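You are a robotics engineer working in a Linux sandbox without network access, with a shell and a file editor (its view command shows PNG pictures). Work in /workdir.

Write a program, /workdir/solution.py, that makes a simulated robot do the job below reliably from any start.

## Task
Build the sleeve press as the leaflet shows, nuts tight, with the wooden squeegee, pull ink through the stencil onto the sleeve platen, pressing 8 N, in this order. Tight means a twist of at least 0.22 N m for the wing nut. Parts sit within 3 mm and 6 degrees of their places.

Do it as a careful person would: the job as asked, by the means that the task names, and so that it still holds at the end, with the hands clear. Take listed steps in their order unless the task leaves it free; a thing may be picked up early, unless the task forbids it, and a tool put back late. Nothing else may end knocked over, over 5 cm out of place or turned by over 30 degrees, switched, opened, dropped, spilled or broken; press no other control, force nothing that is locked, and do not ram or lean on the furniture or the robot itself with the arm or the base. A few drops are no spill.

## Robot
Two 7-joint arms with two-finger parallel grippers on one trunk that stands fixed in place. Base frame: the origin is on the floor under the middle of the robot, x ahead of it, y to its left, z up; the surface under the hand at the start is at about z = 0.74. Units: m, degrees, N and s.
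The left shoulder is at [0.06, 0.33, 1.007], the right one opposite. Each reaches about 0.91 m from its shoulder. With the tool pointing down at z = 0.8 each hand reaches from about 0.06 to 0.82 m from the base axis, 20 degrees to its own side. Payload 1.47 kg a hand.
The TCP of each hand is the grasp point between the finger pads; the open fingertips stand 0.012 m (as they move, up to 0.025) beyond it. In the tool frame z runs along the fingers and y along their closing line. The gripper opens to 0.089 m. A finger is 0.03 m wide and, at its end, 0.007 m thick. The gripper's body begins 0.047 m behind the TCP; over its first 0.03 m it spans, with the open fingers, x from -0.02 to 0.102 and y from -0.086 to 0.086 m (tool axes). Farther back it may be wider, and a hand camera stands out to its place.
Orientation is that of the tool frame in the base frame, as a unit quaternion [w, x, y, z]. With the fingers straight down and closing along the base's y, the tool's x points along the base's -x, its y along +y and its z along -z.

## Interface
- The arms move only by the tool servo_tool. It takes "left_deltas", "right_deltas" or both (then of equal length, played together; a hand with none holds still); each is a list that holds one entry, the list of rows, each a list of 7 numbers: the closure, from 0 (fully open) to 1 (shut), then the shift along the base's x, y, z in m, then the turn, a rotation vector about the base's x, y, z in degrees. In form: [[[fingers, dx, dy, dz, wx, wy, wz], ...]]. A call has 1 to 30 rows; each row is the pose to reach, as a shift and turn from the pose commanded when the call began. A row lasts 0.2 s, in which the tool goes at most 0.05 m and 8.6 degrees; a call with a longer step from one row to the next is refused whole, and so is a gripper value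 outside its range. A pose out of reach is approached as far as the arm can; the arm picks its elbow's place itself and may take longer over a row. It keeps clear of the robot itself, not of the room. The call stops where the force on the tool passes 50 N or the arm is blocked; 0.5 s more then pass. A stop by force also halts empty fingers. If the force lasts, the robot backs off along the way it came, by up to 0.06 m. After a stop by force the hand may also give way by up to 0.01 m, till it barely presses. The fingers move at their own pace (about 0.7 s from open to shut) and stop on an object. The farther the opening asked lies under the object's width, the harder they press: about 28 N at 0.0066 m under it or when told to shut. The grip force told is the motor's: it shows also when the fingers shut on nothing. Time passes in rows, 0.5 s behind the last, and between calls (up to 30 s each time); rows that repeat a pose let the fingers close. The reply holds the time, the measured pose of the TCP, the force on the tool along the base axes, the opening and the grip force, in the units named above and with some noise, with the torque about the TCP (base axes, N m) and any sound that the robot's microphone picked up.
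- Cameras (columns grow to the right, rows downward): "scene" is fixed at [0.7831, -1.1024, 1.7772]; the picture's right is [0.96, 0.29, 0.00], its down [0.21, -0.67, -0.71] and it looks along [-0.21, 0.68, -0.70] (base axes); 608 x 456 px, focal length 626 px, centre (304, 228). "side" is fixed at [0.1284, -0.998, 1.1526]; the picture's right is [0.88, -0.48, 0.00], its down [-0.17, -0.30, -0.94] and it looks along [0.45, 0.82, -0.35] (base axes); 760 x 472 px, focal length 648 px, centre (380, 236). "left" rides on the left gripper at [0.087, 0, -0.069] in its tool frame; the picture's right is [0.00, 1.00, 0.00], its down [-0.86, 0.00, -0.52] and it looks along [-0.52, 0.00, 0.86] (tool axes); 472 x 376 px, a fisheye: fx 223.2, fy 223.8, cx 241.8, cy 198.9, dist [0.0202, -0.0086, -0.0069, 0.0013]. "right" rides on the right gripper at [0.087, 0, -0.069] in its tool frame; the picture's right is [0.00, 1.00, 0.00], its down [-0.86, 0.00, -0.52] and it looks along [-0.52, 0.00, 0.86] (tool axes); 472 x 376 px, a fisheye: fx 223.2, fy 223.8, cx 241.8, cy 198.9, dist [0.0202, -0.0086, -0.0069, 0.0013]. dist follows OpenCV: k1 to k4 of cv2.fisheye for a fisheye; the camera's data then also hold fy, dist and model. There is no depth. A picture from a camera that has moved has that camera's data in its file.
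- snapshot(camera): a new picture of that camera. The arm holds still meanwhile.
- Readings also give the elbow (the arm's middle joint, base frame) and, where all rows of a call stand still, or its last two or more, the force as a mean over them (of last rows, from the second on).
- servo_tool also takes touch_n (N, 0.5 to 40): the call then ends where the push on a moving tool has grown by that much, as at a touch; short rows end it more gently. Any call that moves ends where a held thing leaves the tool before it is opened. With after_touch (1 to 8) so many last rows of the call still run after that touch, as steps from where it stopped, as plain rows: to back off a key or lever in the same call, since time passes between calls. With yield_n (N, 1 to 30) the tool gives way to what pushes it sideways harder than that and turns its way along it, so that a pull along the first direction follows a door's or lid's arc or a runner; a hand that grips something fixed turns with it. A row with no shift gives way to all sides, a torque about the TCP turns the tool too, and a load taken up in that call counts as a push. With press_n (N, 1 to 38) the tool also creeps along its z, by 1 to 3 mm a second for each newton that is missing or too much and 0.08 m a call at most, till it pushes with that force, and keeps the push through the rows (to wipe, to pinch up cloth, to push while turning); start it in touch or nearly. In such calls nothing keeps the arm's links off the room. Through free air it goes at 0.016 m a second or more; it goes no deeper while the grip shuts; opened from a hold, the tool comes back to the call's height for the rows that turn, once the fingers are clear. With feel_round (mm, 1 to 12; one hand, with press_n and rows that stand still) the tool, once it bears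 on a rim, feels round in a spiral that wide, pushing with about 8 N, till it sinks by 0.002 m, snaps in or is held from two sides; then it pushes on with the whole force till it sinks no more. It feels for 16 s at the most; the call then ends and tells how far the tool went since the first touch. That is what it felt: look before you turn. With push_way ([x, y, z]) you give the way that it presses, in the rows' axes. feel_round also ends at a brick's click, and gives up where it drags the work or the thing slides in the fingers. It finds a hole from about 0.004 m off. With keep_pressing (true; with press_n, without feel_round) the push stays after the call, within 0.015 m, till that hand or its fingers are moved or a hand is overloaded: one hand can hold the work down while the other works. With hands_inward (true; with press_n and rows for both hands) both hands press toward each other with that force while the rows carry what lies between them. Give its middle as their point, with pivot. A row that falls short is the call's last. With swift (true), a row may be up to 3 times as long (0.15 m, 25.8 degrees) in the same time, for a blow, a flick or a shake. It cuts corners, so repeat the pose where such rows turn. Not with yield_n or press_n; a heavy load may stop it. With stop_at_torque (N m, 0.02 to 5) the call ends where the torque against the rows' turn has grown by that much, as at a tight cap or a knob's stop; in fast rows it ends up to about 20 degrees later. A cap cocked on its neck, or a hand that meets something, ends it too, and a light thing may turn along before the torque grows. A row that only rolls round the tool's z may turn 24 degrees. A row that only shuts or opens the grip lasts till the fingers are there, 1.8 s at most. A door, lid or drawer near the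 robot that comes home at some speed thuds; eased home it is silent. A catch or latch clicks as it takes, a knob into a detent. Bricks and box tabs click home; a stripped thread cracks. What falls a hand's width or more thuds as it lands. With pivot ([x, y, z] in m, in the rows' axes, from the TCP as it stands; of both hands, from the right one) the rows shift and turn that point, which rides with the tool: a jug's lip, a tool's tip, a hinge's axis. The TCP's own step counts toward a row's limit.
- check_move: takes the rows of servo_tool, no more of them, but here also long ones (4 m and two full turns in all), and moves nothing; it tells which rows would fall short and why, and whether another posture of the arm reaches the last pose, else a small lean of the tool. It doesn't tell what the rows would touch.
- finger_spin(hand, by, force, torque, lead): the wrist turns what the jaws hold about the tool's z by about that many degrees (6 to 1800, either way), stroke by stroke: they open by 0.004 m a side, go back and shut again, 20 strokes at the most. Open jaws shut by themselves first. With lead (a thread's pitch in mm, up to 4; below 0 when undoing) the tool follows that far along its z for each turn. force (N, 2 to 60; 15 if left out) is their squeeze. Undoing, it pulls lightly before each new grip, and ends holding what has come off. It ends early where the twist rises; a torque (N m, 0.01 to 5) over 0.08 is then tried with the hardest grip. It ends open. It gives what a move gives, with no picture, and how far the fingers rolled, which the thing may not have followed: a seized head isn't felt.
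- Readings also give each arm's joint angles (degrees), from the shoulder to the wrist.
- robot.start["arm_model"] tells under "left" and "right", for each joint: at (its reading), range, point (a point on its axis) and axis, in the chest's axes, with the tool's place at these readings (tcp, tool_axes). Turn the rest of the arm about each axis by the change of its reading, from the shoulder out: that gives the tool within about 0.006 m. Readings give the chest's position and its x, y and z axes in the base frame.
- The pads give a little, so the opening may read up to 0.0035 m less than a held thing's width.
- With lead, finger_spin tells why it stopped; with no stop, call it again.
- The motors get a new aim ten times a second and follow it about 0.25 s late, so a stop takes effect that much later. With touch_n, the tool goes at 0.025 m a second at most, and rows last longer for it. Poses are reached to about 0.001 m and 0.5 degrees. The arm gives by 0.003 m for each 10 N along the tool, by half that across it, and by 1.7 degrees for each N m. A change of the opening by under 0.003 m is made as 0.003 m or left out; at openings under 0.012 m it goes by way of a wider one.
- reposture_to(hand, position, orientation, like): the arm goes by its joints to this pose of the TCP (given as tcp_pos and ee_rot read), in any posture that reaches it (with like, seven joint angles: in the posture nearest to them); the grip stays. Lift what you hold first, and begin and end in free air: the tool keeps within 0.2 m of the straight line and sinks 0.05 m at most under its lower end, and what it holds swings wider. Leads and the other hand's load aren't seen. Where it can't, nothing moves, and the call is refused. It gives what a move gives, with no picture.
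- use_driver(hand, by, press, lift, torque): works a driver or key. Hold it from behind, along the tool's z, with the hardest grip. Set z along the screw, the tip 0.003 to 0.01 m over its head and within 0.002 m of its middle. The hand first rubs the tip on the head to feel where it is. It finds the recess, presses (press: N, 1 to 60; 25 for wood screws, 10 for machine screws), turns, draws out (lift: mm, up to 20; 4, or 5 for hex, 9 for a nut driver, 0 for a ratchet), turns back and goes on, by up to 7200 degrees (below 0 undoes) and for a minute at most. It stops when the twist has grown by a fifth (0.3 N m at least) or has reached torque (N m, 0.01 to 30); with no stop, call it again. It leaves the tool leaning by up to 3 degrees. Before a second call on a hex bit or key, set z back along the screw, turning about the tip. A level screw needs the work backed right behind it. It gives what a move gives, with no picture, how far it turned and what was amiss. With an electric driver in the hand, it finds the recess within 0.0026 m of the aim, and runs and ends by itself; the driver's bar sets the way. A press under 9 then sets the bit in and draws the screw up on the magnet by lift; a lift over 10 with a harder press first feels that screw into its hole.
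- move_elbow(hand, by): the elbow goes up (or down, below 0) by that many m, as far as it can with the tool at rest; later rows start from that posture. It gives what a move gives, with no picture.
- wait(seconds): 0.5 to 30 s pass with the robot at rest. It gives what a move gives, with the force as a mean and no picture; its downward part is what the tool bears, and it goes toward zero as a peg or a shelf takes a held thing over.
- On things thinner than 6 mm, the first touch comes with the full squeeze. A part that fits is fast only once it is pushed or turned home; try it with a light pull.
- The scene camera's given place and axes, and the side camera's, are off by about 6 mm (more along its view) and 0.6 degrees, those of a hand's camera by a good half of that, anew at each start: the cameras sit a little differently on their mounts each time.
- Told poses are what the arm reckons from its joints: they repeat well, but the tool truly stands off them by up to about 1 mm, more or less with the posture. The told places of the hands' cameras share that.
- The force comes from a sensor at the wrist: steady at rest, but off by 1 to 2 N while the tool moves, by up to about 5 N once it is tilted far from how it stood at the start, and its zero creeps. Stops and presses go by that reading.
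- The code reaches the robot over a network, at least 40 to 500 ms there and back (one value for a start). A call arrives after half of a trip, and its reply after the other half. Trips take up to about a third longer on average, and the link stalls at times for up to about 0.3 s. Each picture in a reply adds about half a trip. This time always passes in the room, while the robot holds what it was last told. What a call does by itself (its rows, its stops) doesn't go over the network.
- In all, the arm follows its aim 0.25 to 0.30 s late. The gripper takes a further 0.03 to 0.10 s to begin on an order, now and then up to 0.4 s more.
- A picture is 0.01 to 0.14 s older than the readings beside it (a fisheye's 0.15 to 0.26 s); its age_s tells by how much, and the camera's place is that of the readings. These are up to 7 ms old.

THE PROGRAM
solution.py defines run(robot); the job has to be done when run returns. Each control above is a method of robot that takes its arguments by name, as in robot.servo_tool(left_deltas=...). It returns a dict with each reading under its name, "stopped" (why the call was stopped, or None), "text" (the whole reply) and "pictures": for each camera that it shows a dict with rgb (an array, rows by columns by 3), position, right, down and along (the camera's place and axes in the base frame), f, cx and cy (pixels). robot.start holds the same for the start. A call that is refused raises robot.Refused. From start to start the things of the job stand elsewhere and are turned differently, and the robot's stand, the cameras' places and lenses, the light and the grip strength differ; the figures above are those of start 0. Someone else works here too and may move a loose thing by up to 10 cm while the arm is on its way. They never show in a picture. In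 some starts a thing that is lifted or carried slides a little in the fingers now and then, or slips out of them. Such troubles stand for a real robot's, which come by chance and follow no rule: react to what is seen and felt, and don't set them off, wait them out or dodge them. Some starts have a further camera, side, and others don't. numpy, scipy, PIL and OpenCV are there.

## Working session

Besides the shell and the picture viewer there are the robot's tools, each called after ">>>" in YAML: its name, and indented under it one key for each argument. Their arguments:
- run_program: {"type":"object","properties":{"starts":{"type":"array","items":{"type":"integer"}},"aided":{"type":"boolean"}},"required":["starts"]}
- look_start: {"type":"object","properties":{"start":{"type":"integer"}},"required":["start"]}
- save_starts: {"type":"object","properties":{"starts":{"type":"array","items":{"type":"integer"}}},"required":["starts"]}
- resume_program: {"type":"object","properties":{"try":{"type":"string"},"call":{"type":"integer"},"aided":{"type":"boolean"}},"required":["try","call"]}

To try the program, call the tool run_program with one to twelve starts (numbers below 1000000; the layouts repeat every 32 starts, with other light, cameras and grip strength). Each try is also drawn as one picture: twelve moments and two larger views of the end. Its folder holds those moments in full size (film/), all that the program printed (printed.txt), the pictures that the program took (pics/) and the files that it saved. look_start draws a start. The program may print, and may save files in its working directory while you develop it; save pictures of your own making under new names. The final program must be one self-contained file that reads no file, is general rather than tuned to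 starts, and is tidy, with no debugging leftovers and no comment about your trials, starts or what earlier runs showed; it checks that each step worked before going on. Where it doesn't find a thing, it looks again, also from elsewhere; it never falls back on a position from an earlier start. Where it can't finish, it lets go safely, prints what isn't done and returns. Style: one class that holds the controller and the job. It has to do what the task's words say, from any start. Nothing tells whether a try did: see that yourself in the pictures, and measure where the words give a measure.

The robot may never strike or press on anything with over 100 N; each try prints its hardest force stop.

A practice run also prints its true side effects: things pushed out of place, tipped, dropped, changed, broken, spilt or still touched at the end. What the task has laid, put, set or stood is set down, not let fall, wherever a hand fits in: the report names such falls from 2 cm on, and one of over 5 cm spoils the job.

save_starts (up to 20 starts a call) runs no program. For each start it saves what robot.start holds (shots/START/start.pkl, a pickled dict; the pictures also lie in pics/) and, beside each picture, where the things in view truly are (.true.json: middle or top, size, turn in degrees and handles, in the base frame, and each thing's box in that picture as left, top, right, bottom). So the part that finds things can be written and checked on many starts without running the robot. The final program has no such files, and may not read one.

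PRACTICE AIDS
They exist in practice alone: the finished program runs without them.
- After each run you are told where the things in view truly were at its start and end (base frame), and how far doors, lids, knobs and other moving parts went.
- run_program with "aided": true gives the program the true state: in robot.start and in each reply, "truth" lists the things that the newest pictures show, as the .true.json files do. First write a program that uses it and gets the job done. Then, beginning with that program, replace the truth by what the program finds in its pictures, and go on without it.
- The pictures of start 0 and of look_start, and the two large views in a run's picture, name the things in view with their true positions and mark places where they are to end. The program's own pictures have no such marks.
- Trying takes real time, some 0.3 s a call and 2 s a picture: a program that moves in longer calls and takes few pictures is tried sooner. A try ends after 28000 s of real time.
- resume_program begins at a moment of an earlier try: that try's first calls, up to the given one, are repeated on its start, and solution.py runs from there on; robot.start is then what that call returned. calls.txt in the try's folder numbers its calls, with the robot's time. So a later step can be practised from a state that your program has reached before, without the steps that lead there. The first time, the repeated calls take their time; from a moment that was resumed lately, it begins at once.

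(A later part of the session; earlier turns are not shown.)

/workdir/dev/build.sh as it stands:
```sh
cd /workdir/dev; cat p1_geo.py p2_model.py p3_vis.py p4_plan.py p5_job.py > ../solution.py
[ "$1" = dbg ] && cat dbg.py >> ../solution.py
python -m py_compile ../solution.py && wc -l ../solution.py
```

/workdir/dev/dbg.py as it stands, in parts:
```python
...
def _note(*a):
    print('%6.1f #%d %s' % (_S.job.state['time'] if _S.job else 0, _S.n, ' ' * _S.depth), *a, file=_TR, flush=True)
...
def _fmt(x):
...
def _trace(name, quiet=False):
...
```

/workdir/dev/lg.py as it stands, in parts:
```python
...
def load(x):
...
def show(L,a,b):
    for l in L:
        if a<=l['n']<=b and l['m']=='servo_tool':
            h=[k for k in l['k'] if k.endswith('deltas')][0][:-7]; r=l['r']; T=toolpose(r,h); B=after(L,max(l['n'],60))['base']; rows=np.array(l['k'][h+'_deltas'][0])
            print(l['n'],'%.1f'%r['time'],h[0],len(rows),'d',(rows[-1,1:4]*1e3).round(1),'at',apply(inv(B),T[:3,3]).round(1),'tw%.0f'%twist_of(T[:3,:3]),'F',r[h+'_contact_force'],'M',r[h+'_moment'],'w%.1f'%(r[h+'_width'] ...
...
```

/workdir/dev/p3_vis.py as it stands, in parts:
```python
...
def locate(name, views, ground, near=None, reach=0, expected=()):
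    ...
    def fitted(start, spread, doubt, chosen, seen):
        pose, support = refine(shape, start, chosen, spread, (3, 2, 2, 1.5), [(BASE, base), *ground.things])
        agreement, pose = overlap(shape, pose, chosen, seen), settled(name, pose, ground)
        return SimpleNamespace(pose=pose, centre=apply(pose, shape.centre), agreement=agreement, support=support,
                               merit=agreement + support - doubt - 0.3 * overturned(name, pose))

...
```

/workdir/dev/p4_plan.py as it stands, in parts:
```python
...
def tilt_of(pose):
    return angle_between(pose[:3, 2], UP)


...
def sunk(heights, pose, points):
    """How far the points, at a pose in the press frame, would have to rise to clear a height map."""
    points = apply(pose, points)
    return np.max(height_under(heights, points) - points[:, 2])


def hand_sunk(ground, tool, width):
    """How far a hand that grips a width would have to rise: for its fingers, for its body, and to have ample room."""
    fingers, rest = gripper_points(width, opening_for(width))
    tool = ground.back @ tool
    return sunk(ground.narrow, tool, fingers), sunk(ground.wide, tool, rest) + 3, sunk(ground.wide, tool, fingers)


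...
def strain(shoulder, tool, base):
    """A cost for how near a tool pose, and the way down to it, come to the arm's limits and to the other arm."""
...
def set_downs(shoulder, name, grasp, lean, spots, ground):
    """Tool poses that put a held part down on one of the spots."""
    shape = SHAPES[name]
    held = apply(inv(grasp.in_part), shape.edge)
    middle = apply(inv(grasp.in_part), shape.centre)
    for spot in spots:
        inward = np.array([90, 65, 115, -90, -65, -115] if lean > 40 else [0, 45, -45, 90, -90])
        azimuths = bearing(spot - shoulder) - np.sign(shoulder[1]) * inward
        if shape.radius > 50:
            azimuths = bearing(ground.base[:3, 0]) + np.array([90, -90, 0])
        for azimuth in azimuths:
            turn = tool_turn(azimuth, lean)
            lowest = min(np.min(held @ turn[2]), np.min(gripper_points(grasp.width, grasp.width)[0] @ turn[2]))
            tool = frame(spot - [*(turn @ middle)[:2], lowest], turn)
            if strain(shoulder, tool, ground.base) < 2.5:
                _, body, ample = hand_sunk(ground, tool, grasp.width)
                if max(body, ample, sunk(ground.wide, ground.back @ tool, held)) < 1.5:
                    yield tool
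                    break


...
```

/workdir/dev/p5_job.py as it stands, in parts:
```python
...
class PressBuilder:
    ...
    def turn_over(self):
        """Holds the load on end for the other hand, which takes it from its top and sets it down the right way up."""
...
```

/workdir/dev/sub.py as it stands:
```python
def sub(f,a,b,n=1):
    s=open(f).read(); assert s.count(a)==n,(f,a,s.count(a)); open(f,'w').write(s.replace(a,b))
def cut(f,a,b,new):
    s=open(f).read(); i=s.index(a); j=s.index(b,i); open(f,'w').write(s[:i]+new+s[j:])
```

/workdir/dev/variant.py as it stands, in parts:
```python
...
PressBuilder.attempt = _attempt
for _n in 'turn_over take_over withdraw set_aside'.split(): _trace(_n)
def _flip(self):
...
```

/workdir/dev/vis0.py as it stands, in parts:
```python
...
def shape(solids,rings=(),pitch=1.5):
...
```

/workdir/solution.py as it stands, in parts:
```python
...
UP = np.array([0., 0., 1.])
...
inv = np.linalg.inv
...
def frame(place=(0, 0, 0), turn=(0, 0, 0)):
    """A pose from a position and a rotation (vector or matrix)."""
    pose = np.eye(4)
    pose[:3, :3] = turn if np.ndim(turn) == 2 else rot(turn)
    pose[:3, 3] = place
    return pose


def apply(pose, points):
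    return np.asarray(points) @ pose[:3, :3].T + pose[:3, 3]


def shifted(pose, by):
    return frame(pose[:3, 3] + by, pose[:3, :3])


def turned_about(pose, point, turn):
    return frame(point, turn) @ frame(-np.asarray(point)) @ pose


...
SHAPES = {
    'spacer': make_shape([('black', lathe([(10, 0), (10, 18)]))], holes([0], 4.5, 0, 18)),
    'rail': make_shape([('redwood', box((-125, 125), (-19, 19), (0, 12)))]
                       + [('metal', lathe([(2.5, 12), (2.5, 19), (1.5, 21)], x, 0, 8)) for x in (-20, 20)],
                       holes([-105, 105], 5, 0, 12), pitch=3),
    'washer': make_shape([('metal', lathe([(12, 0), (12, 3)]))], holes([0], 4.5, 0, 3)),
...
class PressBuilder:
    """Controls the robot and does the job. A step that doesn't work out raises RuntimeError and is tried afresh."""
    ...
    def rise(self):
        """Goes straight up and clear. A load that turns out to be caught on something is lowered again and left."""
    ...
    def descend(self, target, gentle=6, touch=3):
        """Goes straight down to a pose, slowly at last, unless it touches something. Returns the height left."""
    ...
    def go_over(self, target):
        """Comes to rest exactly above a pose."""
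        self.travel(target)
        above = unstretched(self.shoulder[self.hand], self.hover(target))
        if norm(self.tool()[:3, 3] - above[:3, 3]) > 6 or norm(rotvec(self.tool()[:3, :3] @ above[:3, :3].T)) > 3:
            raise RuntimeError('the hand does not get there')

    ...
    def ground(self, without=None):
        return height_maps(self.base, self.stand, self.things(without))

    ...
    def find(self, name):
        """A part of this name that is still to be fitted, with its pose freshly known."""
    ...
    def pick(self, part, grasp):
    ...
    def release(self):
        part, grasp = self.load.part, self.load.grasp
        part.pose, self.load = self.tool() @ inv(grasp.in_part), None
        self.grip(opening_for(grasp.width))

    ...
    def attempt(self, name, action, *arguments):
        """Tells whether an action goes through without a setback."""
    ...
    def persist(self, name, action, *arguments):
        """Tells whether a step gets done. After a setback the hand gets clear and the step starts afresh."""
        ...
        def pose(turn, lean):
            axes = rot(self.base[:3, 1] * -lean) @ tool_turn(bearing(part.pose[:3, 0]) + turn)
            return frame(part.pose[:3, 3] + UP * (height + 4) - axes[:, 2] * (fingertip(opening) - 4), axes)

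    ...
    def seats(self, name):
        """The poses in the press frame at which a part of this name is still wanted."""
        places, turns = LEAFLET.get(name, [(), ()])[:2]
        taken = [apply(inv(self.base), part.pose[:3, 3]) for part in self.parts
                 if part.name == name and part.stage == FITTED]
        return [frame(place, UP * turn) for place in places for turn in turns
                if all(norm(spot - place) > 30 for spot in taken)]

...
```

View /workdir/runs/048_start718/film.png

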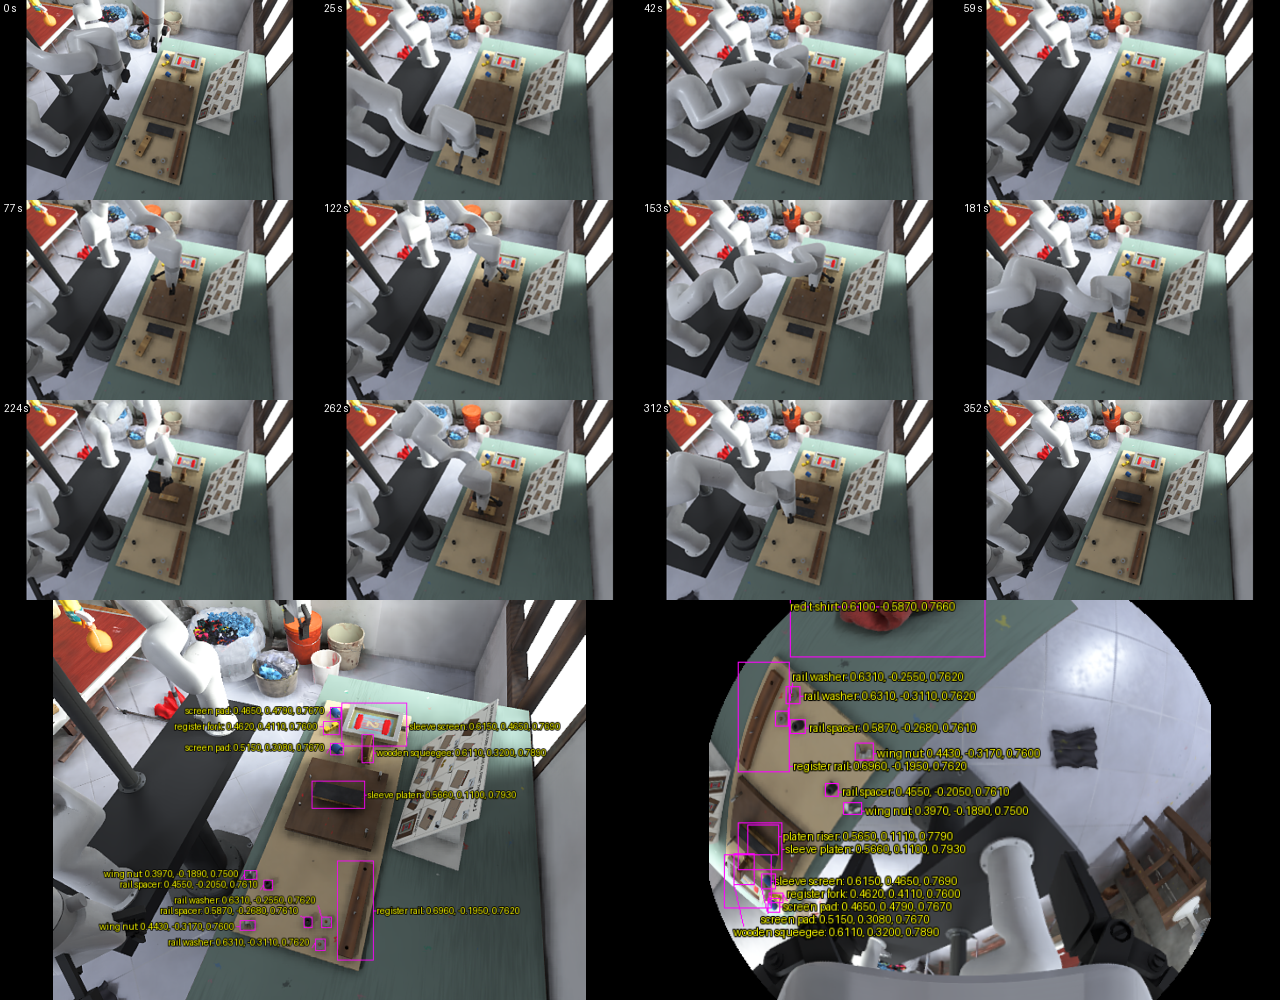

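```bash
cd /workdir; sed -n 247,270p runs/048_start716/trace.txt | cut -c1-200; sed -n 288,302p runs/048_start719/trace.txt | cut -c1-200;  sed -n 321,336p runs/048_start719/trace.txt | cut -c1-200; cd dev; python - <<'E'
from lg import *
r,L=load('048_start716'); show(L,131,144)
r,L=load('048_start719'); show(L,103,117)
E
```

```text
 253.4 #131  turn_over
 259.2 #132   take_over <-58.9 5.1 199.9|90> 56
 271.6 #135    = grip 46 -> None F [ 0.5 -0.1  2.1] M-0.20 w55.9 <-59.1 4.8 199.4|90>
 271.6 #135   withdraw
 273.0 #136    = grip 88.8 -> None F [-1.3  0.2  1.1] M0.20 w88.8 <-59.2 40.7 249.9|90>
 274.1 #137    park
 280.6 #138   set_aside
 280.6 #138    set_down <-100.0 -50.0 23.2|0>
 288.0 #140     = descend <-100.0 -50.0 18.2|0> 10 -> 16.7 F [-0.1 -0.3  1.2] M-0.01 w55.9 <-99.8 -49.9 35.0|0>
 288.0 #140    !! set_down something is in the way
 288.0 #140   !! set_aside something is in the way
 288.0 #140  !! turn_over something is in the way
 288.0 #140  SETBACK platen something is in the way
 292.7 #142  park
 309.3 #147  = descend <-71.1 78.7 20.2|0> 9 -> 3.6 F [0.2 0.  0. ] M-0.02 w55.9 <-70.4 79.0 23.9|0>
 310.6 #148  = grip 65 -> None F [ 0.  -0.1  0.1] M-0.02 w64.8 <-70.5 78.9 23.9|0>
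 312.2 #149  untangle
 312.2 #149  find platen
 312.2 #149   inspect platen<-20.5 79.1 0.5|0> t0
 312.2 #149    park
 323.2 #156    refine fitted moved [ 0.3 -0.5 -0.4] turn [0.  0.  0.1] sup 0.49 vs sleeve platen [ 0.3 -1.3  1.3] t0
 323.2 #156    locate platen ['<-20.3 77.6 0.0|0> 0.96+0.49']
 323.2 #156   = inspect platen<-20.3 77.6 0.0|0> t0 -> None F [-0.1  0.3  0.3] M0.01 w88.8 cpu1.1
 323.2 #156  = find -> platen<-20.3 77.6 0.0|0> t0 F [-0.1  0.3  0.3] M0.01 w88.8 cpu1.1
 193.1 #103  turn_over
 198.6 #104   take_over <-59.8 -24.4 200.2|90> 56
 210.0 #107    = grip 46 -> None F [1.3 0.3 0.3] M0.19 w55.6 <-60.2 -24.3 200.0|90>
 210.0 #107   withdraw
 211.2 #108    = grip 88.8 -> None F [ 1.2  0.3 -0.3] M0.18 w88.9 <-60.4 -60.1 249.9|90>
 212.2 #109    park
 218.7 #110   set_aside
 218.7 #110    set_down <-100.0 -50.0 23.2|0>
 230.5 #113     = descend <-100.0 -50.0 18.2|0> 10 -> 16.2 F [0.2 0.9 1.1] M0.01 w55.6 <-100.1 -50.4 34.4|0>
 230.5 #113    !! set_down something is in the way
 230.5 #113   !! set_aside something is in the way
 230.5 #113  !! turn_over something is in the way
 230.5 #113  SETBACK flip something is in the way
 241.6 #117  = descend <-49.7 -207.9 2.2|0> 9 -> 3.2 F [-0.1  1.   2.2] M-0.04 w55.6 <-48.9 -208.3 5.4|0>
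 242.9 #118  = grip 65 -> None F [0.2 0.1 0. ] M0.01 w64.7 <-48.8 -208.4 5.4|0>
 270.7 #136  turn_over
 276.2 #137   take_over <-59.8 -23.9 199.6|90> 56
 288.5 #140    = grip 46 -> None F [0.9 0.9 0.3] M-0.19 w55.9 <-59.4 -23.7 199.4|90>
 288.5 #140   withdraw
 289.9 #141    = grip 88.8 -> None F [0.4 0.5 0.1] M0.06 w88.9 <-59.7 -59.7 249.6|90>
 290.9 #142    park
 297.4 #143   set_aside
 297.4 #143    set_down <-100.0 -50.0 23.2|0>
 309.3 #146     = descend <-100.0 -50.0 18.2|0> 10 -> 16.4 F [0.1 0.9 1.3] M0.00 w55.9 <-100.5 -50.1 34.6|0>
 309.3 #146    !! set_down something is in the way
 309.3 #146   !! set_aside something is in the way
 309.3 #146  !! turn_over something is in the way
 309.3 #146  SETBACK platen something is in the way
 313.6 #148  park
 331.5 #153  = descend <-49.9 -208.9 2.2|0> 9 -> 3.5 F [0.2 0.5 0.6] M0.01 w55.9 <-49.5 -209.3 5.7|0>
 333.5 #154  = grip 65 -> None F [0.4 0.6 0. ] M0.00 w64.7 <-49.5 -209.1 4.7|0>
131 253.4 l 5 d [ 0.   0.  72.8] at [-21.6  79.4  97.6] tw0 F [0.0, 0.2, -0.6] M [-0.02, 0.01, 0.01] w55.2 q7 26  []
132 259.2 l 24 d [-38.2 -38.5 152.4] at [-59.3  40.5 250.1] tw-90 F [-1.3, 0.1, 0.6] M [0.26, 0.01, 0.19] w55.2 q7 -141  []
133 266.5 r 29 d [ 131.9  363.6 -112.1] at [-58.3 -66.4 200.4] tw91 F [0.5, -0.4, 0.4] M [-0.09, -0.02, 0.07] w88.8 q7 -80  []
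134 270.1 r 15 d [-0.7 71.5 -0.5] at [-59.    4.9 199.9] tw91 F [0.4, -0.2, 0.6] M [-0.11, -0.02, 0.03] w88.8 q7 -79  []
135 271.6 r 2 d [0. 0. 0.] at [-59.1   4.8 199.4] tw91 F [0.5, -0.1, 2.1] M [-0.03, 0.08, -0.2] w55.9 q7 -79  []
136 273.0 l 2 d [0. 0. 0.] at [-59.2  40.7 249.9] tw-90 F [-1.3, 0.2, 1.1] M [0.23, 0.01, 0.2] w88.8 q7 -141  []
137 274.1 l 2 d [-0.5 70.   0.2] at [-59.7 110.8 249.8] tw-90 F [-1.5, 0.0, 1.2] M [0.26, 0.02, 0.22] w88.8 q7 -141  []
138 280.6 l 29 d [-130.7  400.3   62.1] at [-189.3  511.2  311.8] tw45 F [0.1, 0.3, 0.0] M [-0.05, 0.02, 0.01] w88.8 q7 22  []
139 284.5 r 16 d [ -40.5  -55.3 -101.8] at [-100.1  -50.5   97.8] tw90 F [-0.2, 0.3, 0.2] M [-0.1, -0.04, -0.01] w55.9 q7 -37  []
140 288.0 r 2 d [  0.1   0.5 -69.5] at [-99.8 -49.9  35. ] tw90 F [-0.1, -0.3, 1.2] M [-0.08, 0.01, -0.01] w55.9 q7 -30 stopped in row 2 (right hand): the force on t []
141 289.6 r 5 d [ 0.   0.  62.5] at [-100.3  -50.2   97.5] tw90 F [-0.2, 0.1, 0.1] M [-0.07, -0.03, -0.02] w55.9 q7 -37  []
142 292.7 r 12 d [ 29. 129.   0.] at [-71.1  79.3  97.1] tw0 F [-0.1, 0.1, 0.0] M [-0.05, 0.0, -0.02] w55.9 q7 68  []
143 296.9 r 14 d [-119.4 -508.2  214.8] at [-190.6 -427.4  312. ] tw-45 F [0.2, 0.1, -0.6] M [-0.01, 0.03, -0.01] w55.9 q7 63  []
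103 193.1 r 5 d [ 0.   0.  44.1] at [   0.7 -207.9   50.4] tw0 F [0.3, 0.8, -1.5] M [-0.13, 0.05, 0.0] w55.9 q7 28  []
104 198.6 r 24 d [-60.8 148.  199.6] at [-60.  -60.  250.2] tw90 F [0.8, 0.9, -1.3] M [0.1, 0.0, 0.11] w55.9 q7 -142  []
105 205.0 l 29 d [ 130.7 -364.1 -111.9] at [-58.9  45.6 200.4] tw-90 F [0.2, 0.3, 0.1] M [0.0, 0.01, 0.01] w88.9 q7 -148  []
106 208.6 l 15 d [ -0.9 -70.   -0.2] at [-60.1 -24.9 199.8] tw-91 F [-0.2, 0.3, -0.1] M [0.0, 0.0, 0.06] w88.9 q7 -146  []
107 210.0 l 2 d [0. 0. 0.] at [-60.2 -24.3 200. ] tw-91 F [1.3, 0.3, 0.3] M [-0.03, 0.06, 0.19] w55.6 q7 -146  []
108 211.2 r 2 d [0. 0. 0.] at [-60.4 -60.1 249.9] tw90 F [1.2, 0.3, -0.3] M [0.04, 0.01, 0.18] w88.9 q7 -142  []
109 212.2 r 2 d [ -0.3 -70.    0. ] at [ -61.2 -130.2  250.4] tw90 F [0.8, 0.3, 0.2] M [-0.02, 0.01, 0.13] w88.9 q7 -141  []
110 218.7 r 29 d [-128.9 -399.7   61.8] at [-190.  -529.4  312.5] tw-45 F [0.1, 1.3, -0.1] M [-0.19, 0.03, -0.01] w88.9 q7 -6  []
111 225.4 l 30 d [-33.8 -21.9 -84.6] at [-94.3 -46.5 116. ] tw64 F [0.2, 0.4, 0.1] M [-0.08, 0.04, 0.02] w55.6 q7 91  []
112 227.0 l 5 d [ -5.6  -3.5 -18.5] at [-99.8 -49.4  96.4] tw90 F [0.5, 0.1, 0.2] M [-0.04, 0.1, 0.02] w55.6 q7 123  []
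113 230.5 l 2 d [ -0.1  -0.6 -68.2] at [-100.1  -50.4   34.4] tw90 F [0.2, 0.9, 1.1] M [-0.12, 0.07, 0.01] w55.6 q7 117 stopped in row 2 (left hand): the force on th []
114 232.1 l 5 d [ 0.   0.  63.1] at [-99.6 -50.5  97.3] tw90 F [0.4, 0.2, 0.0] M [-0.07, 0.08, 0.01] w55.6 q7 123  []
115 236.0 l 12 d [  50.  -157.4  -46.8] at [ -50.3 -207.7   51.5] tw0 F [0.4, 0.1, 0.2] M [-0.02, 0.09, 0.01] w55.6 q7 41  []
116 239.0 l 1 d [  0.6  -0.2 -40.3] at [ -49.6 -207.7    9.8] tw0 F [0.4, 0.5, 0.3] M [-0.07, 0.09, 0.02] w55.6 q7 41  []
117 241.6 l 8 d [-0.1 -0.2 -7.6] at [ -48.9 -208.3    5.4] tw-0 F [-0.1, 1.0, 2.2] M [-0.06, 0.22, -0.04] w55.6 q7 40 stopped in row 8 (left hand): the force on th []
```

```bash
cd /workdir/dev; python - <<'E'
from sub import sub
sub('p4_plan.py', '''    held = apply(inv(grasp.in_part), shape.edge)
    middle = apply''', '''    held = apply(inv(grasp.in_part), np.vstack([shape.edge * [1, share, 1] for share in (1, 0.6, 0.2)]))
    middle = apply''')
E
cat > variant_flip2.txt <<'E'
ATTEMPTS = 7; _CAP = 1500
_attempt0 = PressBuilder.attempt
_out = []
def _attempt(self, name, action, *a):
    try: action(*a); return True
    except (RuntimeError, self.robot.Refused) as e:
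        s = str(e); _note('SETBACK', name, s[:150]); _out.append('.'); return False
PressBuilder.attempt = _attempt
for _n in 'turn_over take_over withdraw set_aside'.split(): _trace(_n)
_rng = np.random.default_rng(_START); _aside0 = PressBuilder.set_aside; _S.staging = False
def _aside(self):
    if not _S.staging: return _aside0(self)
    g = self.load.grasp; sh = self.shoulder[self.hand]; G = self.ground()
    for _ in range(500):
        y = _rng.choice([_rng.uniform(60, 110), -_rng.uniform(60, 110), -_rng.uniform(170, 260)])
        P = self.base @ frame((_rng.uniform(-90, 30), y, 30), UP * _rng.uniform(0, 360)); T = P @ g.in_part
        if strain(sh, T, self.base) < 4 and sunk(G.wide, G.back @ P, SHAPES['platen'].edge) < -3 and max(hand_sunk(G, T, 56)[:2]) < 0: break
    self.go_over(T); self.descend(shifted(T, UP * -50), 45); self.release(); self.rise()
PressBuilder.set_aside = _aside
def _flip(self):
    part = self.find('platen')
    if tilt_of(part.pose) > 90: return
    old = apply(part.pose, SHAPES['platen'].centre)
    part.pose = turned_about(part.pose, old, 180 * part.pose[:3, 0])
    plan = self.plan(part, [self.base @ g for g in self.seats('platen')])
    self.pick(part, plan.grasp); _S.staging = True
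    try: self.turn_over()
    finally: _S.staging = False
    _note('FLIPPED', _fmt(part)); part.sure = False; part.pose = None
def _work(self):
    steps = [('b', self.get_bearings), ('spacer', self.fit, 'spacer'), ('spacer', self.fit, 'spacer'), ('rail', self.fit, 'rail'), ('riser', self.fit, 'riser'), ('flip', lambda: _flip(self)), ('platen', self.fit, 'platen')]
    line = []
    for s in steps:
        _out.clear(); ok = self.persist(*s)
        if _out or not ok: line.append(s[0] + ':' + ''.join(_out) + ('' if ok else ' FAILED'))
        if not ok: break
    self.attempt('park', self.park); print(' '.join(line))
PressBuilder.work = _work
E
cp variant_flip2.txt variant.py; cd ..; bash dev/build.sh dbg; python - <<'E'
import pickle,glob,json
for s in range(32):
    f=glob.glob(f'/workdir/shots/{s}/pics/*scene*.true.json')
    if f:
        t=json.load(open(f[0])); t=t if isinstance(t,list) else t.get('things',t)
        b=[x for x in t if x['name']=='press base']
        if b: print(s,(b[0].get('centre') or b[0].get('middle'))[:2],end='; ')
E
```

```text
2074 ../solution.py
0 [0.521, -0.09]; 1 [0.571, 0.01]; 2 [0.421, 0.06]; 3 [0.471, 0.06]; 4 [0.521, 0.06]; 5 [0.571, -0.04]; 6 [0.521, 0.06]; 7 [0.571, 0.06]; 8 [0.571, 0.01]; 9 [0.521, 0.06]; 10 [0.621, -0.04]; 11 [0.471, 0.06]; 12 [0.521, -0.04]; 13 [0.571, 0.11]; 14 [0.571, 0.11]; 15 [0.521, 0.06]; 16 [0.521, 0.11]; 17 [0.621, -0.09]; 18 [0.421, 0.06]; 19 [0.621, 0.01]; 20 [0.471, -0.09]; 21 [0.571, 0.06]; 22 [0.571, 0.01]; 23 [0.571, 0.06]; 24 [0.571, 0.01]; 25 [0.571, 0.06]; 26 [0.571, 0.01]; 27 [0.421, -0.09]; 28 [0.621, 0.01]; 29 [0.421, 0.06]; 30 [0.521, 0.01]; 31 [0.471, 0.06]; 
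```

>>> run_program:
  starts: [738,721,731,732,724]
  aided: true

```text
start 738: the program ran to its end; ended at 643 s after 329 calls; force stops 0; side effects: none; picture: runs/049_start738/film.png
truly, at the start (base frame, m): rail spacer middle [0.412, -0.309, 0.761], turned 129.0 degrees; rail washer middle [0.481, -0.305, 0.762], turned -90.0 degrees; rail spacer middle [0.348, -0.376, 0.761], turned -163.0 degrees; rail washer middle [0.481, -0.361, 0.762], turned -90.0 degrees; register rail middle [0.546, -0.245, 0.762], turned -90.0 degrees; platen riser middle [0.421, -0.237, 0.761], turned -90.0 degrees; sleeve platen middle [0.429, -0.162, 0.758], turned 82.0 degrees; sleeve screen middle [0.465, 0.415, 0.769], turned -90.0 degrees; wing nut middle [0.407, -0.366, 0.76], turned -42.0 degrees; screen pad middle [0.232, 0.448, 0.755], turned 174.0 degrees; wing nut middle [0.26, -0.159, 0.76], turned -127.0 degrees; screen pad middle [0.3, 0.576, 0.755], turned -99.0 degrees; register fork middle [0.297, 0.372, 0.76], turned -170.0 degrees; wooden squeegee middle [0.331, 0.253, 0.789], turned 46.0 degrees; press base middle [0.421, 0.06, 0.783], turned -90.0 degrees; press board middle [0.421, 0.06, 0.755], turned -90.0 degrees
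truly, at the end (base frame, m): rail spacer middle [0.525, -0.046, 0.779], turned 114.0 degrees; rail washer middle [0.481, -0.305, 0.762], turned -90.0 degrees; rail spacer middle [0.525, 0.164, 0.779], turned -158.0 degrees; rail washer middle [0.481, -0.361, 0.762], turned -90.0 degrees; register rail middle [0.526, 0.06, 0.798], turned -90.0 degrees; platen riser middle [0.417, 0.059, 0.779], turned -90.0 degrees; sleeve platen middle [0.415, 0.06, 0.793], turned -90.0 degrees; sleeve screen middle [0.465, 0.415, 0.769], turned -90.0 degrees; wing nut middle [0.409, -0.368, 0.76], turned -42.0 degrees; screen pad middle [0.232, 0.448, 0.755], turned 174.0 degrees; wing nut middle [0.258, -0.162, 0.759], turned -127.0 degrees; screen pad middle [0.3, 0.576, 0.755], turned -99.0 degrees; register fork middle [0.298, 0.371, 0.76], turned -170.0 degrees; wooden squeegee middle [0.331, 0.253, 0.789], turned 46.0 degrees; red t-shirt middle [0.46, -0.637, 0.766], its own corners (two of the hem, then the upper outer ends) [[0.453, -0.655, 0.741], [0.511, -0.621, 0.741], [0.547, -0.599, 0.745], [0.387, -0.703, 0.741]], the middle of its top edge [0.575, -0.636, 0.741], 24% lying open

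t=643 calls=329 pics=82 cpu=76 mem=274

start 721: the program ran to its end; ended at 791 s after 369 calls; force stops 0; side effects: none; picture: runs/049_start721/film.png
truly, at the start (base frame, m): rail spacer middle [0.528, -0.431, 0.761], turned -115.0 degrees; rail washer middle [0.681, -0.455, 0.762], turned -90.0 degrees; rail spacer middle [0.476, -0.45, 0.761], turned 6.0 degrees; rail washer middle [0.681, -0.511, 0.762], turned -90.0 degrees; register rail middle [0.746, -0.395, 0.762], turned -90.0 degrees; platen riser middle [0.621, -0.387, 0.761], turned -90.0 degrees; sleeve platen middle [0.621, -0.298, 0.758], turned -90.0 degrees; sleeve screen middle [0.665, 0.265, 0.769], turned -90.0 degrees; wing nut middle [0.555, -0.507, 0.76], turned 156.0 degrees; screen pad middle [0.516, 0.158, 0.767], turned -63.0 degrees; wing nut middle [0.452, -0.521, 0.752], turned 69.0 degrees; screen pad middle [0.578, 0.139, 0.767], turned 41.0 degrees; register fork middle [0.472, 0.248, 0.76], turned -123.0 degrees; wooden squeegee middle [0.64, 0.079, 0.789], turned -2.0 degrees; press base middle [0.621, -0.09, 0.783], turned -90.0 degrees; press board middle [0.621, -0.09, 0.755], turned -90.0 degrees
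truly, at the end (base frame, m): rail spacer middle [0.726, -0.196, 0.779], turned -109.0 degrees; rail washer middle [0.681, -0.455, 0.762], turned -90.0 degrees; rail spacer middle [0.726, 0.014, 0.779], turned 145.0 degrees; rail washer middle [0.681, -0.511, 0.762], turned -90.0 degrees; register rail middle [0.726, -0.09, 0.798], turned 90.0 degrees; platen riser middle [0.617, -0.091, 0.779], turned -90.0 degrees; sleeve platen middle [0.616, -0.091, 0.793], turned 90.0 degrees; sleeve screen middle [0.665, 0.265, 0.769], turned -90.0 degrees; wing nut middle [0.558, -0.508, 0.76], turned 156.0 degrees; screen pad middle [0.519, 0.159, 0.767], turned 18.0 degrees; wing nut middle [0.452, -0.525, 0.75], turned 65.0 degrees; screen pad middle [0.579, 0.138, 0.767], turned -46.0 degrees; register fork middle [0.472, 0.248, 0.76], turned -123.0 degrees; wooden squeegee middle [0.64, 0.079, 0.789], turned -2.0 degrees
rail:.
t=790 calls=369 pics=88 cpu=80 mem=274

start 731: the program ran to its end; ended at 649 s after 345 calls; force stops 0; side effects: none; picture: runs/049_start731/film.png
truly, at the start (base frame, m): rail spacer middle [0.273, -0.287, 0.761], turned -152.0 degrees; rail washer middle [0.481, -0.455, 0.762], turned -90.0 degrees; rail spacer middle [0.246, -0.357, 0.749], turned -90.0 degrees; rail washer middle [0.481, -0.511, 0.762], turned -90.0 degrees; register rail middle [0.64, -0.411, 0.759], turned 149.0 degrees; platen riser middle [0.414, -0.331, 0.761], turned 94.0 degrees; sleeve platen middle [0.267, -0.517, 0.758], turned 7.0 degrees; sleeve screen middle [0.465, 0.265, 0.769], turned -90.0 degrees; wing nut middle [0.424, -0.527, 0.76], turned 140.0 degrees; screen pad middle [0.312, 0.342, 0.767], turned -107.0 degrees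; wing nut middle [0.472, -0.281, 0.76], turned 18.0 degrees; screen pad middle [0.28, 0.085, 0.767], turned 78.0 degrees; register fork middle [0.257, 0.222, 0.758], turned 165.0 degrees; wooden squeegee middle [0.384, 0.127, 0.789], turned 24.0 degrees; press base middle [0.421, -0.09, 0.783], turned -90.0 degrees; press board middle [0.421, -0.09, 0.755], turned -90.0 degrees
truly, at the end (base frame, m): rail spacer middle [0.526, -0.195, 0.779], turned -153.0 degrees; rail washer middle [0.481, -0.455, 0.762], turned -90.0 degrees; rail spacer middle [0.525, 0.015, 0.779], turned -48.0 degrees; rail washer middle [0.481, -0.511, 0.762], turned -90.0 degrees; register rail middle [0.526, -0.089, 0.798], turned -90.0 degrees; platen riser middle [0.416, -0.09, 0.779], turned 90.0 degrees; sleeve platen middle [0.416, -0.09, 0.793], turned -90.0 degrees; sleeve screen middle [0.465, 0.265, 0.769], turned -90.0 degrees; wing nut middle [0.425, -0.528, 0.76], turned 140.0 degrees; screen pad middle [0.314, 0.341, 0.767], turned -25.0 degrees; wing nut middle [0.474, -0.281, 0.76], turned 18.0 degrees; screen pad middle [0.281, 0.085, 0.767], turned -10.0 degrees; register fork middle [0.256, 0.222, 0.758], turned 164.0 degrees; wooden squeegee middle [0.384, 0.127, 0.789], turned 24.0 degrees

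t=649 calls=345 pics=87 cpu=78 mem=276

start 732: the program ran to its end; ended at 691 s after 342 calls; force stops 0; side effects: none; picture: runs/049_start732/film.png
truly, at the start (base frame, m): rail spacer middle [0.426, -0.108, 0.749], turned 79.0 degrees; rail washer middle [0.681, -0.355, 0.762], turned -90.0 degrees; rail spacer middle [0.433, -0.162, 0.749], turned -99.0 degrees; rail washer middle [0.681, -0.411, 0.762], turned -90.0 degrees; register rail middle [0.746, -0.295, 0.762], turned -90.0 degrees; platen riser middle [0.568, -0.227, 0.761], turned 111.0 degrees; sleeve platen middle [0.557, -0.497, 0.752], turned 121.0 degrees; sleeve screen middle [0.665, 0.365, 0.769], turned -90.0 degrees; wing nut middle [0.68, -0.196, 0.76], turned -64.0 degrees; screen pad middle [0.458, 0.199, 0.767], turned -38.0 degrees; wing nut middle [0.589, -0.379, 0.76], turned -2.0 degrees; screen pad middle [0.522, 0.326, 0.767], turned -21.0 degrees; register fork middle [0.513, 0.425, 0.76], turned 137.0 degrees; wooden squeegee middle [0.574, 0.241, 0.789], turned -80.0 degrees; press base middle [0.621, 0.01, 0.783], turned -90.0 degrees; press board middle [0.621, 0.01, 0.755], turned -90.0 degrees
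truly, at the end (base frame, m): rail spacer middle [0.726, -0.095, 0.779], turned -90.0 degrees; rail washer middle [0.681, -0.355, 0.762], turned -90.0 degrees; rail spacer middle [0.726, 0.115, 0.779], turned 11.0 degrees; rail washer middle [0.681, -0.411, 0.762], turned -90.0 degrees; register rail middle [0.725, 0.011, 0.798], turned -90.0 degrees; platen riser middle [0.615, 0.009, 0.779], turned 90.0 degrees; sleeve platen middle [0.616, 0.01, 0.793], turned -90.0 degrees; sleeve screen middle [0.665, 0.365, 0.769], turned -90.0 degrees; wing nut middle [0.68, -0.196, 0.76], turned -64.0 degrees; screen pad middle [0.458, 0.199, 0.767], turned -38.0 degrees; wing nut middle [0.589, -0.379, 0.76], turned -3.0 degrees; screen pad middle [0.522, 0.326, 0.767], turned -21.0 degrees; register fork middle [0.513, 0.425, 0.76], turned 137.0 degrees; wooden squeegee middle [0.574, 0.241, 0.789], turned -80.0 degrees

t=691 calls=342 pics=89 cpu=72 mem=274

start 724: the program ran to its end; ended at 673 s after 334 calls; force stops 0; side effects: none; picture: runs/049_start724/film.png
truly, at the start (base frame, m): rail spacer middle [0.524, -0.381, 0.761], turned 165.0 degrees; rail washer middle [0.531, -0.455, 0.762], turned -90.0 degrees; rail spacer middle [0.316, -0.41, 0.761], turned -78.0 degrees; rail washer middle [0.531, -0.511, 0.762], turned -90.0 degrees; register rail middle [0.596, -0.395, 0.762], turned -90.0 degrees; platen riser middle [0.385, -0.492, 0.761], turned 7.0 degrees; sleeve platen middle [0.471, -0.298, 0.758], turned -90.0 degrees; sleeve screen middle [0.515, 0.265, 0.769], turned -90.0 degrees; wing nut middle [0.387, -0.396, 0.76], turned -91.0 degrees; screen pad middle [0.343, 0.183, 0.767], turned -4.0 degrees; wing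 nut middle [0.313, -0.533, 0.76], turned 158.0 degrees; screen pad middle [0.399, 0.138, 0.767], turned 80.0 degrees; register fork middle [0.32, 0.338, 0.76], turned -66.0 degrees; wooden squeegee middle [0.511, 0.12, 0.789], turned -90.0 degrees; red t-shirt middle [0.51, -0.787, 0.766], its own corners (two of the hem, then the upper outer ends) [[0.502, -0.805, 0.741], [0.561, -0.771, 0.741], [0.597, -0.749, 0.745], [0.437, -0.853, 0.741]], the middle of its top edge [0.625, -0.787, 0.741], 24% lying open; press base middle [0.471, -0.09, 0.783], turned -90.0 degrees
truly, at the end (base frame, m): rail spacer middle [0.576, -0.194, 0.779], turned -179.0 degrees; rail washer middle [0.531, -0.455, 0.762], turned -90.0 degrees; rail spacer middle [0.575, 0.015, 0.779], turned -82.0 degrees; rail washer middle [0.531, -0.511, 0.762], turned -90.0 degrees; register rail middle [0.575, -0.089, 0.798], turned -90.0 degrees; platen riser middle [0.467, -0.089, 0.779], turned 90.0 degrees; sleeve platen middle [0.466, -0.09, 0.793], turned 90.0 degrees; sleeve screen middle [0.515, 0.265, 0.769], turned -90.0 degrees; wing nut middle [0.387, -0.398, 0.76], turned -91.0 degrees; screen pad middle [0.343, 0.181, 0.767], turned -94.0 degrees; wing nut middle [0.311, -0.532, 0.759], turned 158.0 degrees; screen pad middle [0.398, 0.138, 0.767], turned 171.0 degrees; register fork middle [0.32, 0.338, 0.76], turned -66.0 degrees; wooden squeegee middle [0.511, 0.12, 0.789], turned -90.0 degrees

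t=673 calls=334 pics=79 cpu=78 mem=276
```

```bash
cd /workdir; cp dev/final_045.txt solution.py; for s in 738 721 731 732 724; do echo == $s; grep -n -E "SETBACK|FLIPPED|turn_over|locate platen| survey|comb" runs/049_start$s/trace.txt | cut -c1-190; done
```

```text
== 738
40: 100.9 #55    locate platen ['<8.4 -223.2 -17.9|0> 0.92+0.68']
356: 410.5 #227    locate platen ['<8.7 -221.2 -18.0|0> 0.95+0.67']
365: 427.5 #237  turn_over
373: 471.3 #249  FLIPPED platen<-80.9 -89.7 0.9|0> t0
375: 471.3 #249   survey
398: 505.7 #267     locate platen ['<-81.9 -92.1 12.0|0> 0.96+0.55']
556: 535.2 #273    locate platen ['<-80.4 -93.2 12.0|0> 0.98+0.49']
567: 551.8 #283  turn_over
580: 599.0 #301    locate platen ['<-19.0 -79.3 0.0|0> 0.97+0.55']
== 721
36: 106.0 #55    locate platen ['<0.1 -209.2 -18.0|0> 0.95+0.83', '<17.1 -289.8 -1.8|0> 0.59+0.38']
310: 355.2 #165  SETBACK rail it does not go down
375: 527.6 #261    locate platen ['<0.6 -207.5 -17.9|0> 0.95+0.77']
384: 545.5 #271  turn_over
392: 590.3 #283  FLIPPED platen<-8.0 64.7 7.2|0> t0
394: 590.3 #283   survey
419: 627.5 #301     locate platen ['<-11.0 68.6 24.6|19> 0.96+0.58']
576: 658.9 #307    locate platen ['<-11.1 68.0 24.8|21> 0.98+0.76']
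588: 676.6 #318  turn_over
606: 735.3 #339    locate platen ['<-98.8 99.5 0.1|0> 0.95+0.68']
== 731
45:  94.8 #55    locate platen ['<-155.0 -424.5 -18.0|0> 0.94+0.59', '<8.9 -246.5 -6.0|0> 0.49+0.22']
367: 419.4 #240    locate platen ['<-153.7 -426.6 -18.0|0> 0.95+0.63']
376: 436.6 #250  turn_over
384: 478.1 #263  FLIPPED platen<-52.0 -94.0 18.5|0> t0
386: 478.1 #263   survey
409: 512.8 #281     locate platen ['<-53.5 -91.5 20.8|11> 0.97+0.45', '<-42.9 352.2 -18.0|0> 0.16+0.25']
571: 543.5 #287    locate platen ['<-52.9 -91.2 18.3|7> 0.98+0.53']
583: 562.0 #299  turn_over
596: 606.4 #317    locate platen ['<-20.1 99.3 0.0|0> 0.95+0.67']
== 732
36: 100.7 #55    locate platen ['<-64.6 -507.3 -24.3|6> 0.97+0.83', '<-65.7 -253.3 -6.0|0> 0.48+0.30']
311: 450.9 #237    locate platen ['<-63.9 -506.8 -23.5|5> 0.96+0.76']
321: 471.1 #249  turn_over
329: 519.1 #262  FLIPPED platen<-21.5 109.2 0.5|0> t0
331: 519.1 #262   survey
356: 548.4 #279     locate platen ['<-22.6 109.0 12.0|0> 0.97+0.57']
481: 582.9 #286    locate platen ['<-22.5 109.2 12.1|0> 0.98+0.58']
492: 599.5 #296  turn_over
505: 645.5 #314    locate platen ['<-20.2 -80.6 0.0|0> 0.96+0.66']
== 724
39:  98.0 #54    locate platen ['<0.6 -207.3 -18.0|0> 0.94+0.61', '<-103.1 -426.1 -10.0|62> 0.64+0.23']
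363: 430.9 #232    locate platen ['<-0.3 -207.8 -18.0|0> 0.94+0.59']
372: 448.3 #242  turn_over
380: 491.7 #254  FLIPPED platen<-59.4 103.4 1.1|0> t0
382: 491.7 #254   survey
405: 525.0 #271     locate platen ['<-59.5 104.4 12.1|0> 0.93+0.61']
581: 557.5 #277    locate platen ['<-58.9 105.7 12.0|0> 0.98+0.69']
592: 577.3 #287  turn_over
605: 625.7 #305    locate platen ['<-19.9 99.4 0.0|0> 0.96+0.54']
```

```bash
cd /workdir/dev; python - <<'E'
from sub import sub
sub('p3_vis.py', 'doubt - 0.3 * overturned', 'doubt - 0.25 * overturned')
E
cp variant_nat.txt variant.py; cd ..; bash dev/build.sh; awk 'length>120{print FILENAME":"FNR": "length}' solution.py; grep -n -E "open\(|truth|pickle|debug|TODO|start[0-9]" solution.py; python - <<'E'
import ast,re
src=open('/workdir/solution.py').read(); t=ast.parse(src)
names=[n.name for n in ast.walk(t) if isinstance(n,(ast.FunctionDef,ast.ClassDef))]
for n in t.body:
    if isinstance(n,ast.Assign): names+=[x.id for tt in n.targets for x in ast.walk(tt) if isinstance(x,ast.Name)]
    if isinstance(n,(ast.Import,ast.ImportFrom)): names+=[(a.asname or a.name) for a in n.names]
print('unused:',[n for n in set(names) if len(re.findall(r'\b'+n+r'\b',src))<2], 'classes:',[n.name for n in t.body if isinstance(n,ast.ClassDef)])
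E
diff dev/final_045.txt solution.py; cp solution.py dev/final_050.txt; sed -n 1,30p solution.py
```

```text
2002 ../solution.py
unused: ['__init__'] classes: ['PressBuilder']
224c224
<     'platen': [(0, 0, 180)],
---
>     'platen': [(0, 0, 180), (180, 0, 180)],
685c685
<     colours = shape.colours[:2 if name == 'squeegee' else 1]
---
>     colours = shape.colours[:2 if name in ('squeegee', 'platen') else 1]
718c718
<                                merit=agreement + support - doubt)
---
>                                merit=agreement + support - doubt - 0.25 * overturned(name, pose))
776a777
>     'platen': [(1, 56, 5, 5, -1.2)],
785a787,791
> def overturned(name, pose):
>     """Whether a part lies upside down that is too flat for one hand to right it."""
>     return name == 'platen' and tilt_of(pose) > 90
> 
> 
1043c1049
<     held = apply(inv(grasp.in_part), shape.edge)
---
>     held = apply(inv(grasp.in_part), np.vstack([shape.edge * [1, share, 1] for share in (1, 0.6, 0.2)]))
1060a1067,1073
> def liftings(options):
>     """Plans that only lift a part, held squarely by its middle if it can be; the best first."""
>     plans = [SimpleNamespace(grasp=grasp, goal=None, place=grasp.tool,
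>                              cost=grasp.cost + (abs(grasp.lean) + abs(grasp.in_part[0, 3])) / 4) for grasp in options]
>     return sorted(plans, key=lambda plan: plan.cost)
> 
> 
1523c1536,1537
<             plans += islice(stagings(shoulder, part.name, own, spots, ground), 8)
---
>             plans += islice(liftings(own) if overturned(part.name, part.pose)
>                             else stagings(shoulder, part.name, own, spots, ground), 8)
1628c1642
<         """Puts the load down on the nearest free spot, if there is one."""
---
>         """Puts the load down on the nearest free spot."""
1631,1632c1645,1684
<         for place in islice(set_downs(self.shoulder[self.hand], name, grasp, grasp.lean, spots, ground), 1):
<             self.set_down(place)
---
>         place = next(set_downs(self.shoulder[self.hand], name, grasp, grasp.lean, spots, ground), None)
>         if place is None:
>             raise RuntimeError('there is no free spot for it')
>         self.set_down(place)
> 
>     def take_over(self, target, width):
>         """Slides the fingers on to what the other hand holds and shuts them."""
>         self.opening[self.hand] = OPEN
>         self.go_over(target @ frame(-70 * UP))
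>         if not self.follow([target], shift=5, touch_n=6):
>             self.grip(width - 10)
>         if not self.holds(width):
>             raise RuntimeError('the other hand does not get hold of it')
> 
>     def withdraw(self):
>         self.grip(OPEN)
>         self.follow([self.tool() @ frame(-70 * UP)])
>         self.park()
> 
>     def turn_over(self):
>         """Holds the load on end for the other hand, which takes it from its top and sets it down the right way up."""
>         load, giver, taker = self.load, *sorted(SIDE, key=lambda hand: hand != self.hand)
>         part, width = load.part, load.grasp.width
>         meeting = self.base[0, 3] - 60, 0, self.base[2, 3] + 250
>         self.go_over(frame(meeting, tool_turn(-90 * SIDE[giver], 90 + load.grasp.lean)))
>         pose = self.tool() @ inv(load.grasp.in_part)
>         upward = frame(turn=180 * UP * (pose[2, 0] < 0))
>         grasp = SimpleNamespace(width=width, lean=0,
>                                 in_part=upward @ frame((-50, 0, fingertip(width) + 1), tool_turn(0)))
>         self.hand, self.load = taker, None
>         taken = self.attempt('turning it over', self.take_over, pose @ grasp.in_part, width)
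>         self.hand = giver if taken else taker
>         self.attempt('getting clear', self.withdraw)
>         if not taken:
>             self.hand, self.load = giver, load
>             raise RuntimeError('it is still upside down')
>         righted = turned_about(part.pose, apply(part.pose, SHAPES[part.name].centre), 180 * part.pose[:3, 0])
>         self.hand = taker
>         self.take_up(part, grasp, righted @ grasp.in_part)
>         self.set_aside()
1637,1638c1689,1690
<         A part that lies on its side or can't be taken straight there is first set down elsewhere. Returns the
<         tool pose that puts the part at its goal.
---
>         A part that isn't upright or can't be taken straight there is first set down elsewhere. Returns the tool
>         pose that puts the part at its goal.
1646c1698,1701
<                 self.set_down(plan.place)
---
>                 if overturned(name, part.pose):
>                     self.turn_over()
>                 else:
>                     self.set_down(plan.place)
1900c1955
<         slide = (self.tool() - place)[2, 3]
---
>         slide, first = (self.tool() - place)[2, 3], self.reading('contact_force')[2]
1905c1960
<         force = self.reading('contact_force')[2] - free
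---
>         force = (first + self.reading('contact_force')[2]) / 2 - free
1908c1963
<         if share < 0.8:
---
>         if share < 0.8 or force < PRINT_FORCE - 2.5:
"""Builds the sleeve press from its loose parts and pulls one print with the squeegee.

Lengths are in mm, angles in degrees, forces in N. A pose is a 4 x 4 matrix. A part's own frame has its origin in
the middle of its underside, z up and x along its length. The press frame has its origin in the middle of the base's
top and x toward the studs.
"""
import re
from contextlib import suppress
from functools import lru_cache
from itertools import islice, product
from types import SimpleNamespace

import cv2
import numpy as np
from scipy.spatial import ConvexHull
from scipy.spatial.transform import Rotation

UP = np.array([0., 0., 1.])
DOWN = np.diag([-1., 1., -1.])
inv = np.linalg.inv
norm = np.linalg.norm


# ---------------------------------------------------------------- geometry

def rot(vector):
    return Rotation.from_rotvec(vector, degrees=True).as_matrix()


def rotvec(matrix):
```

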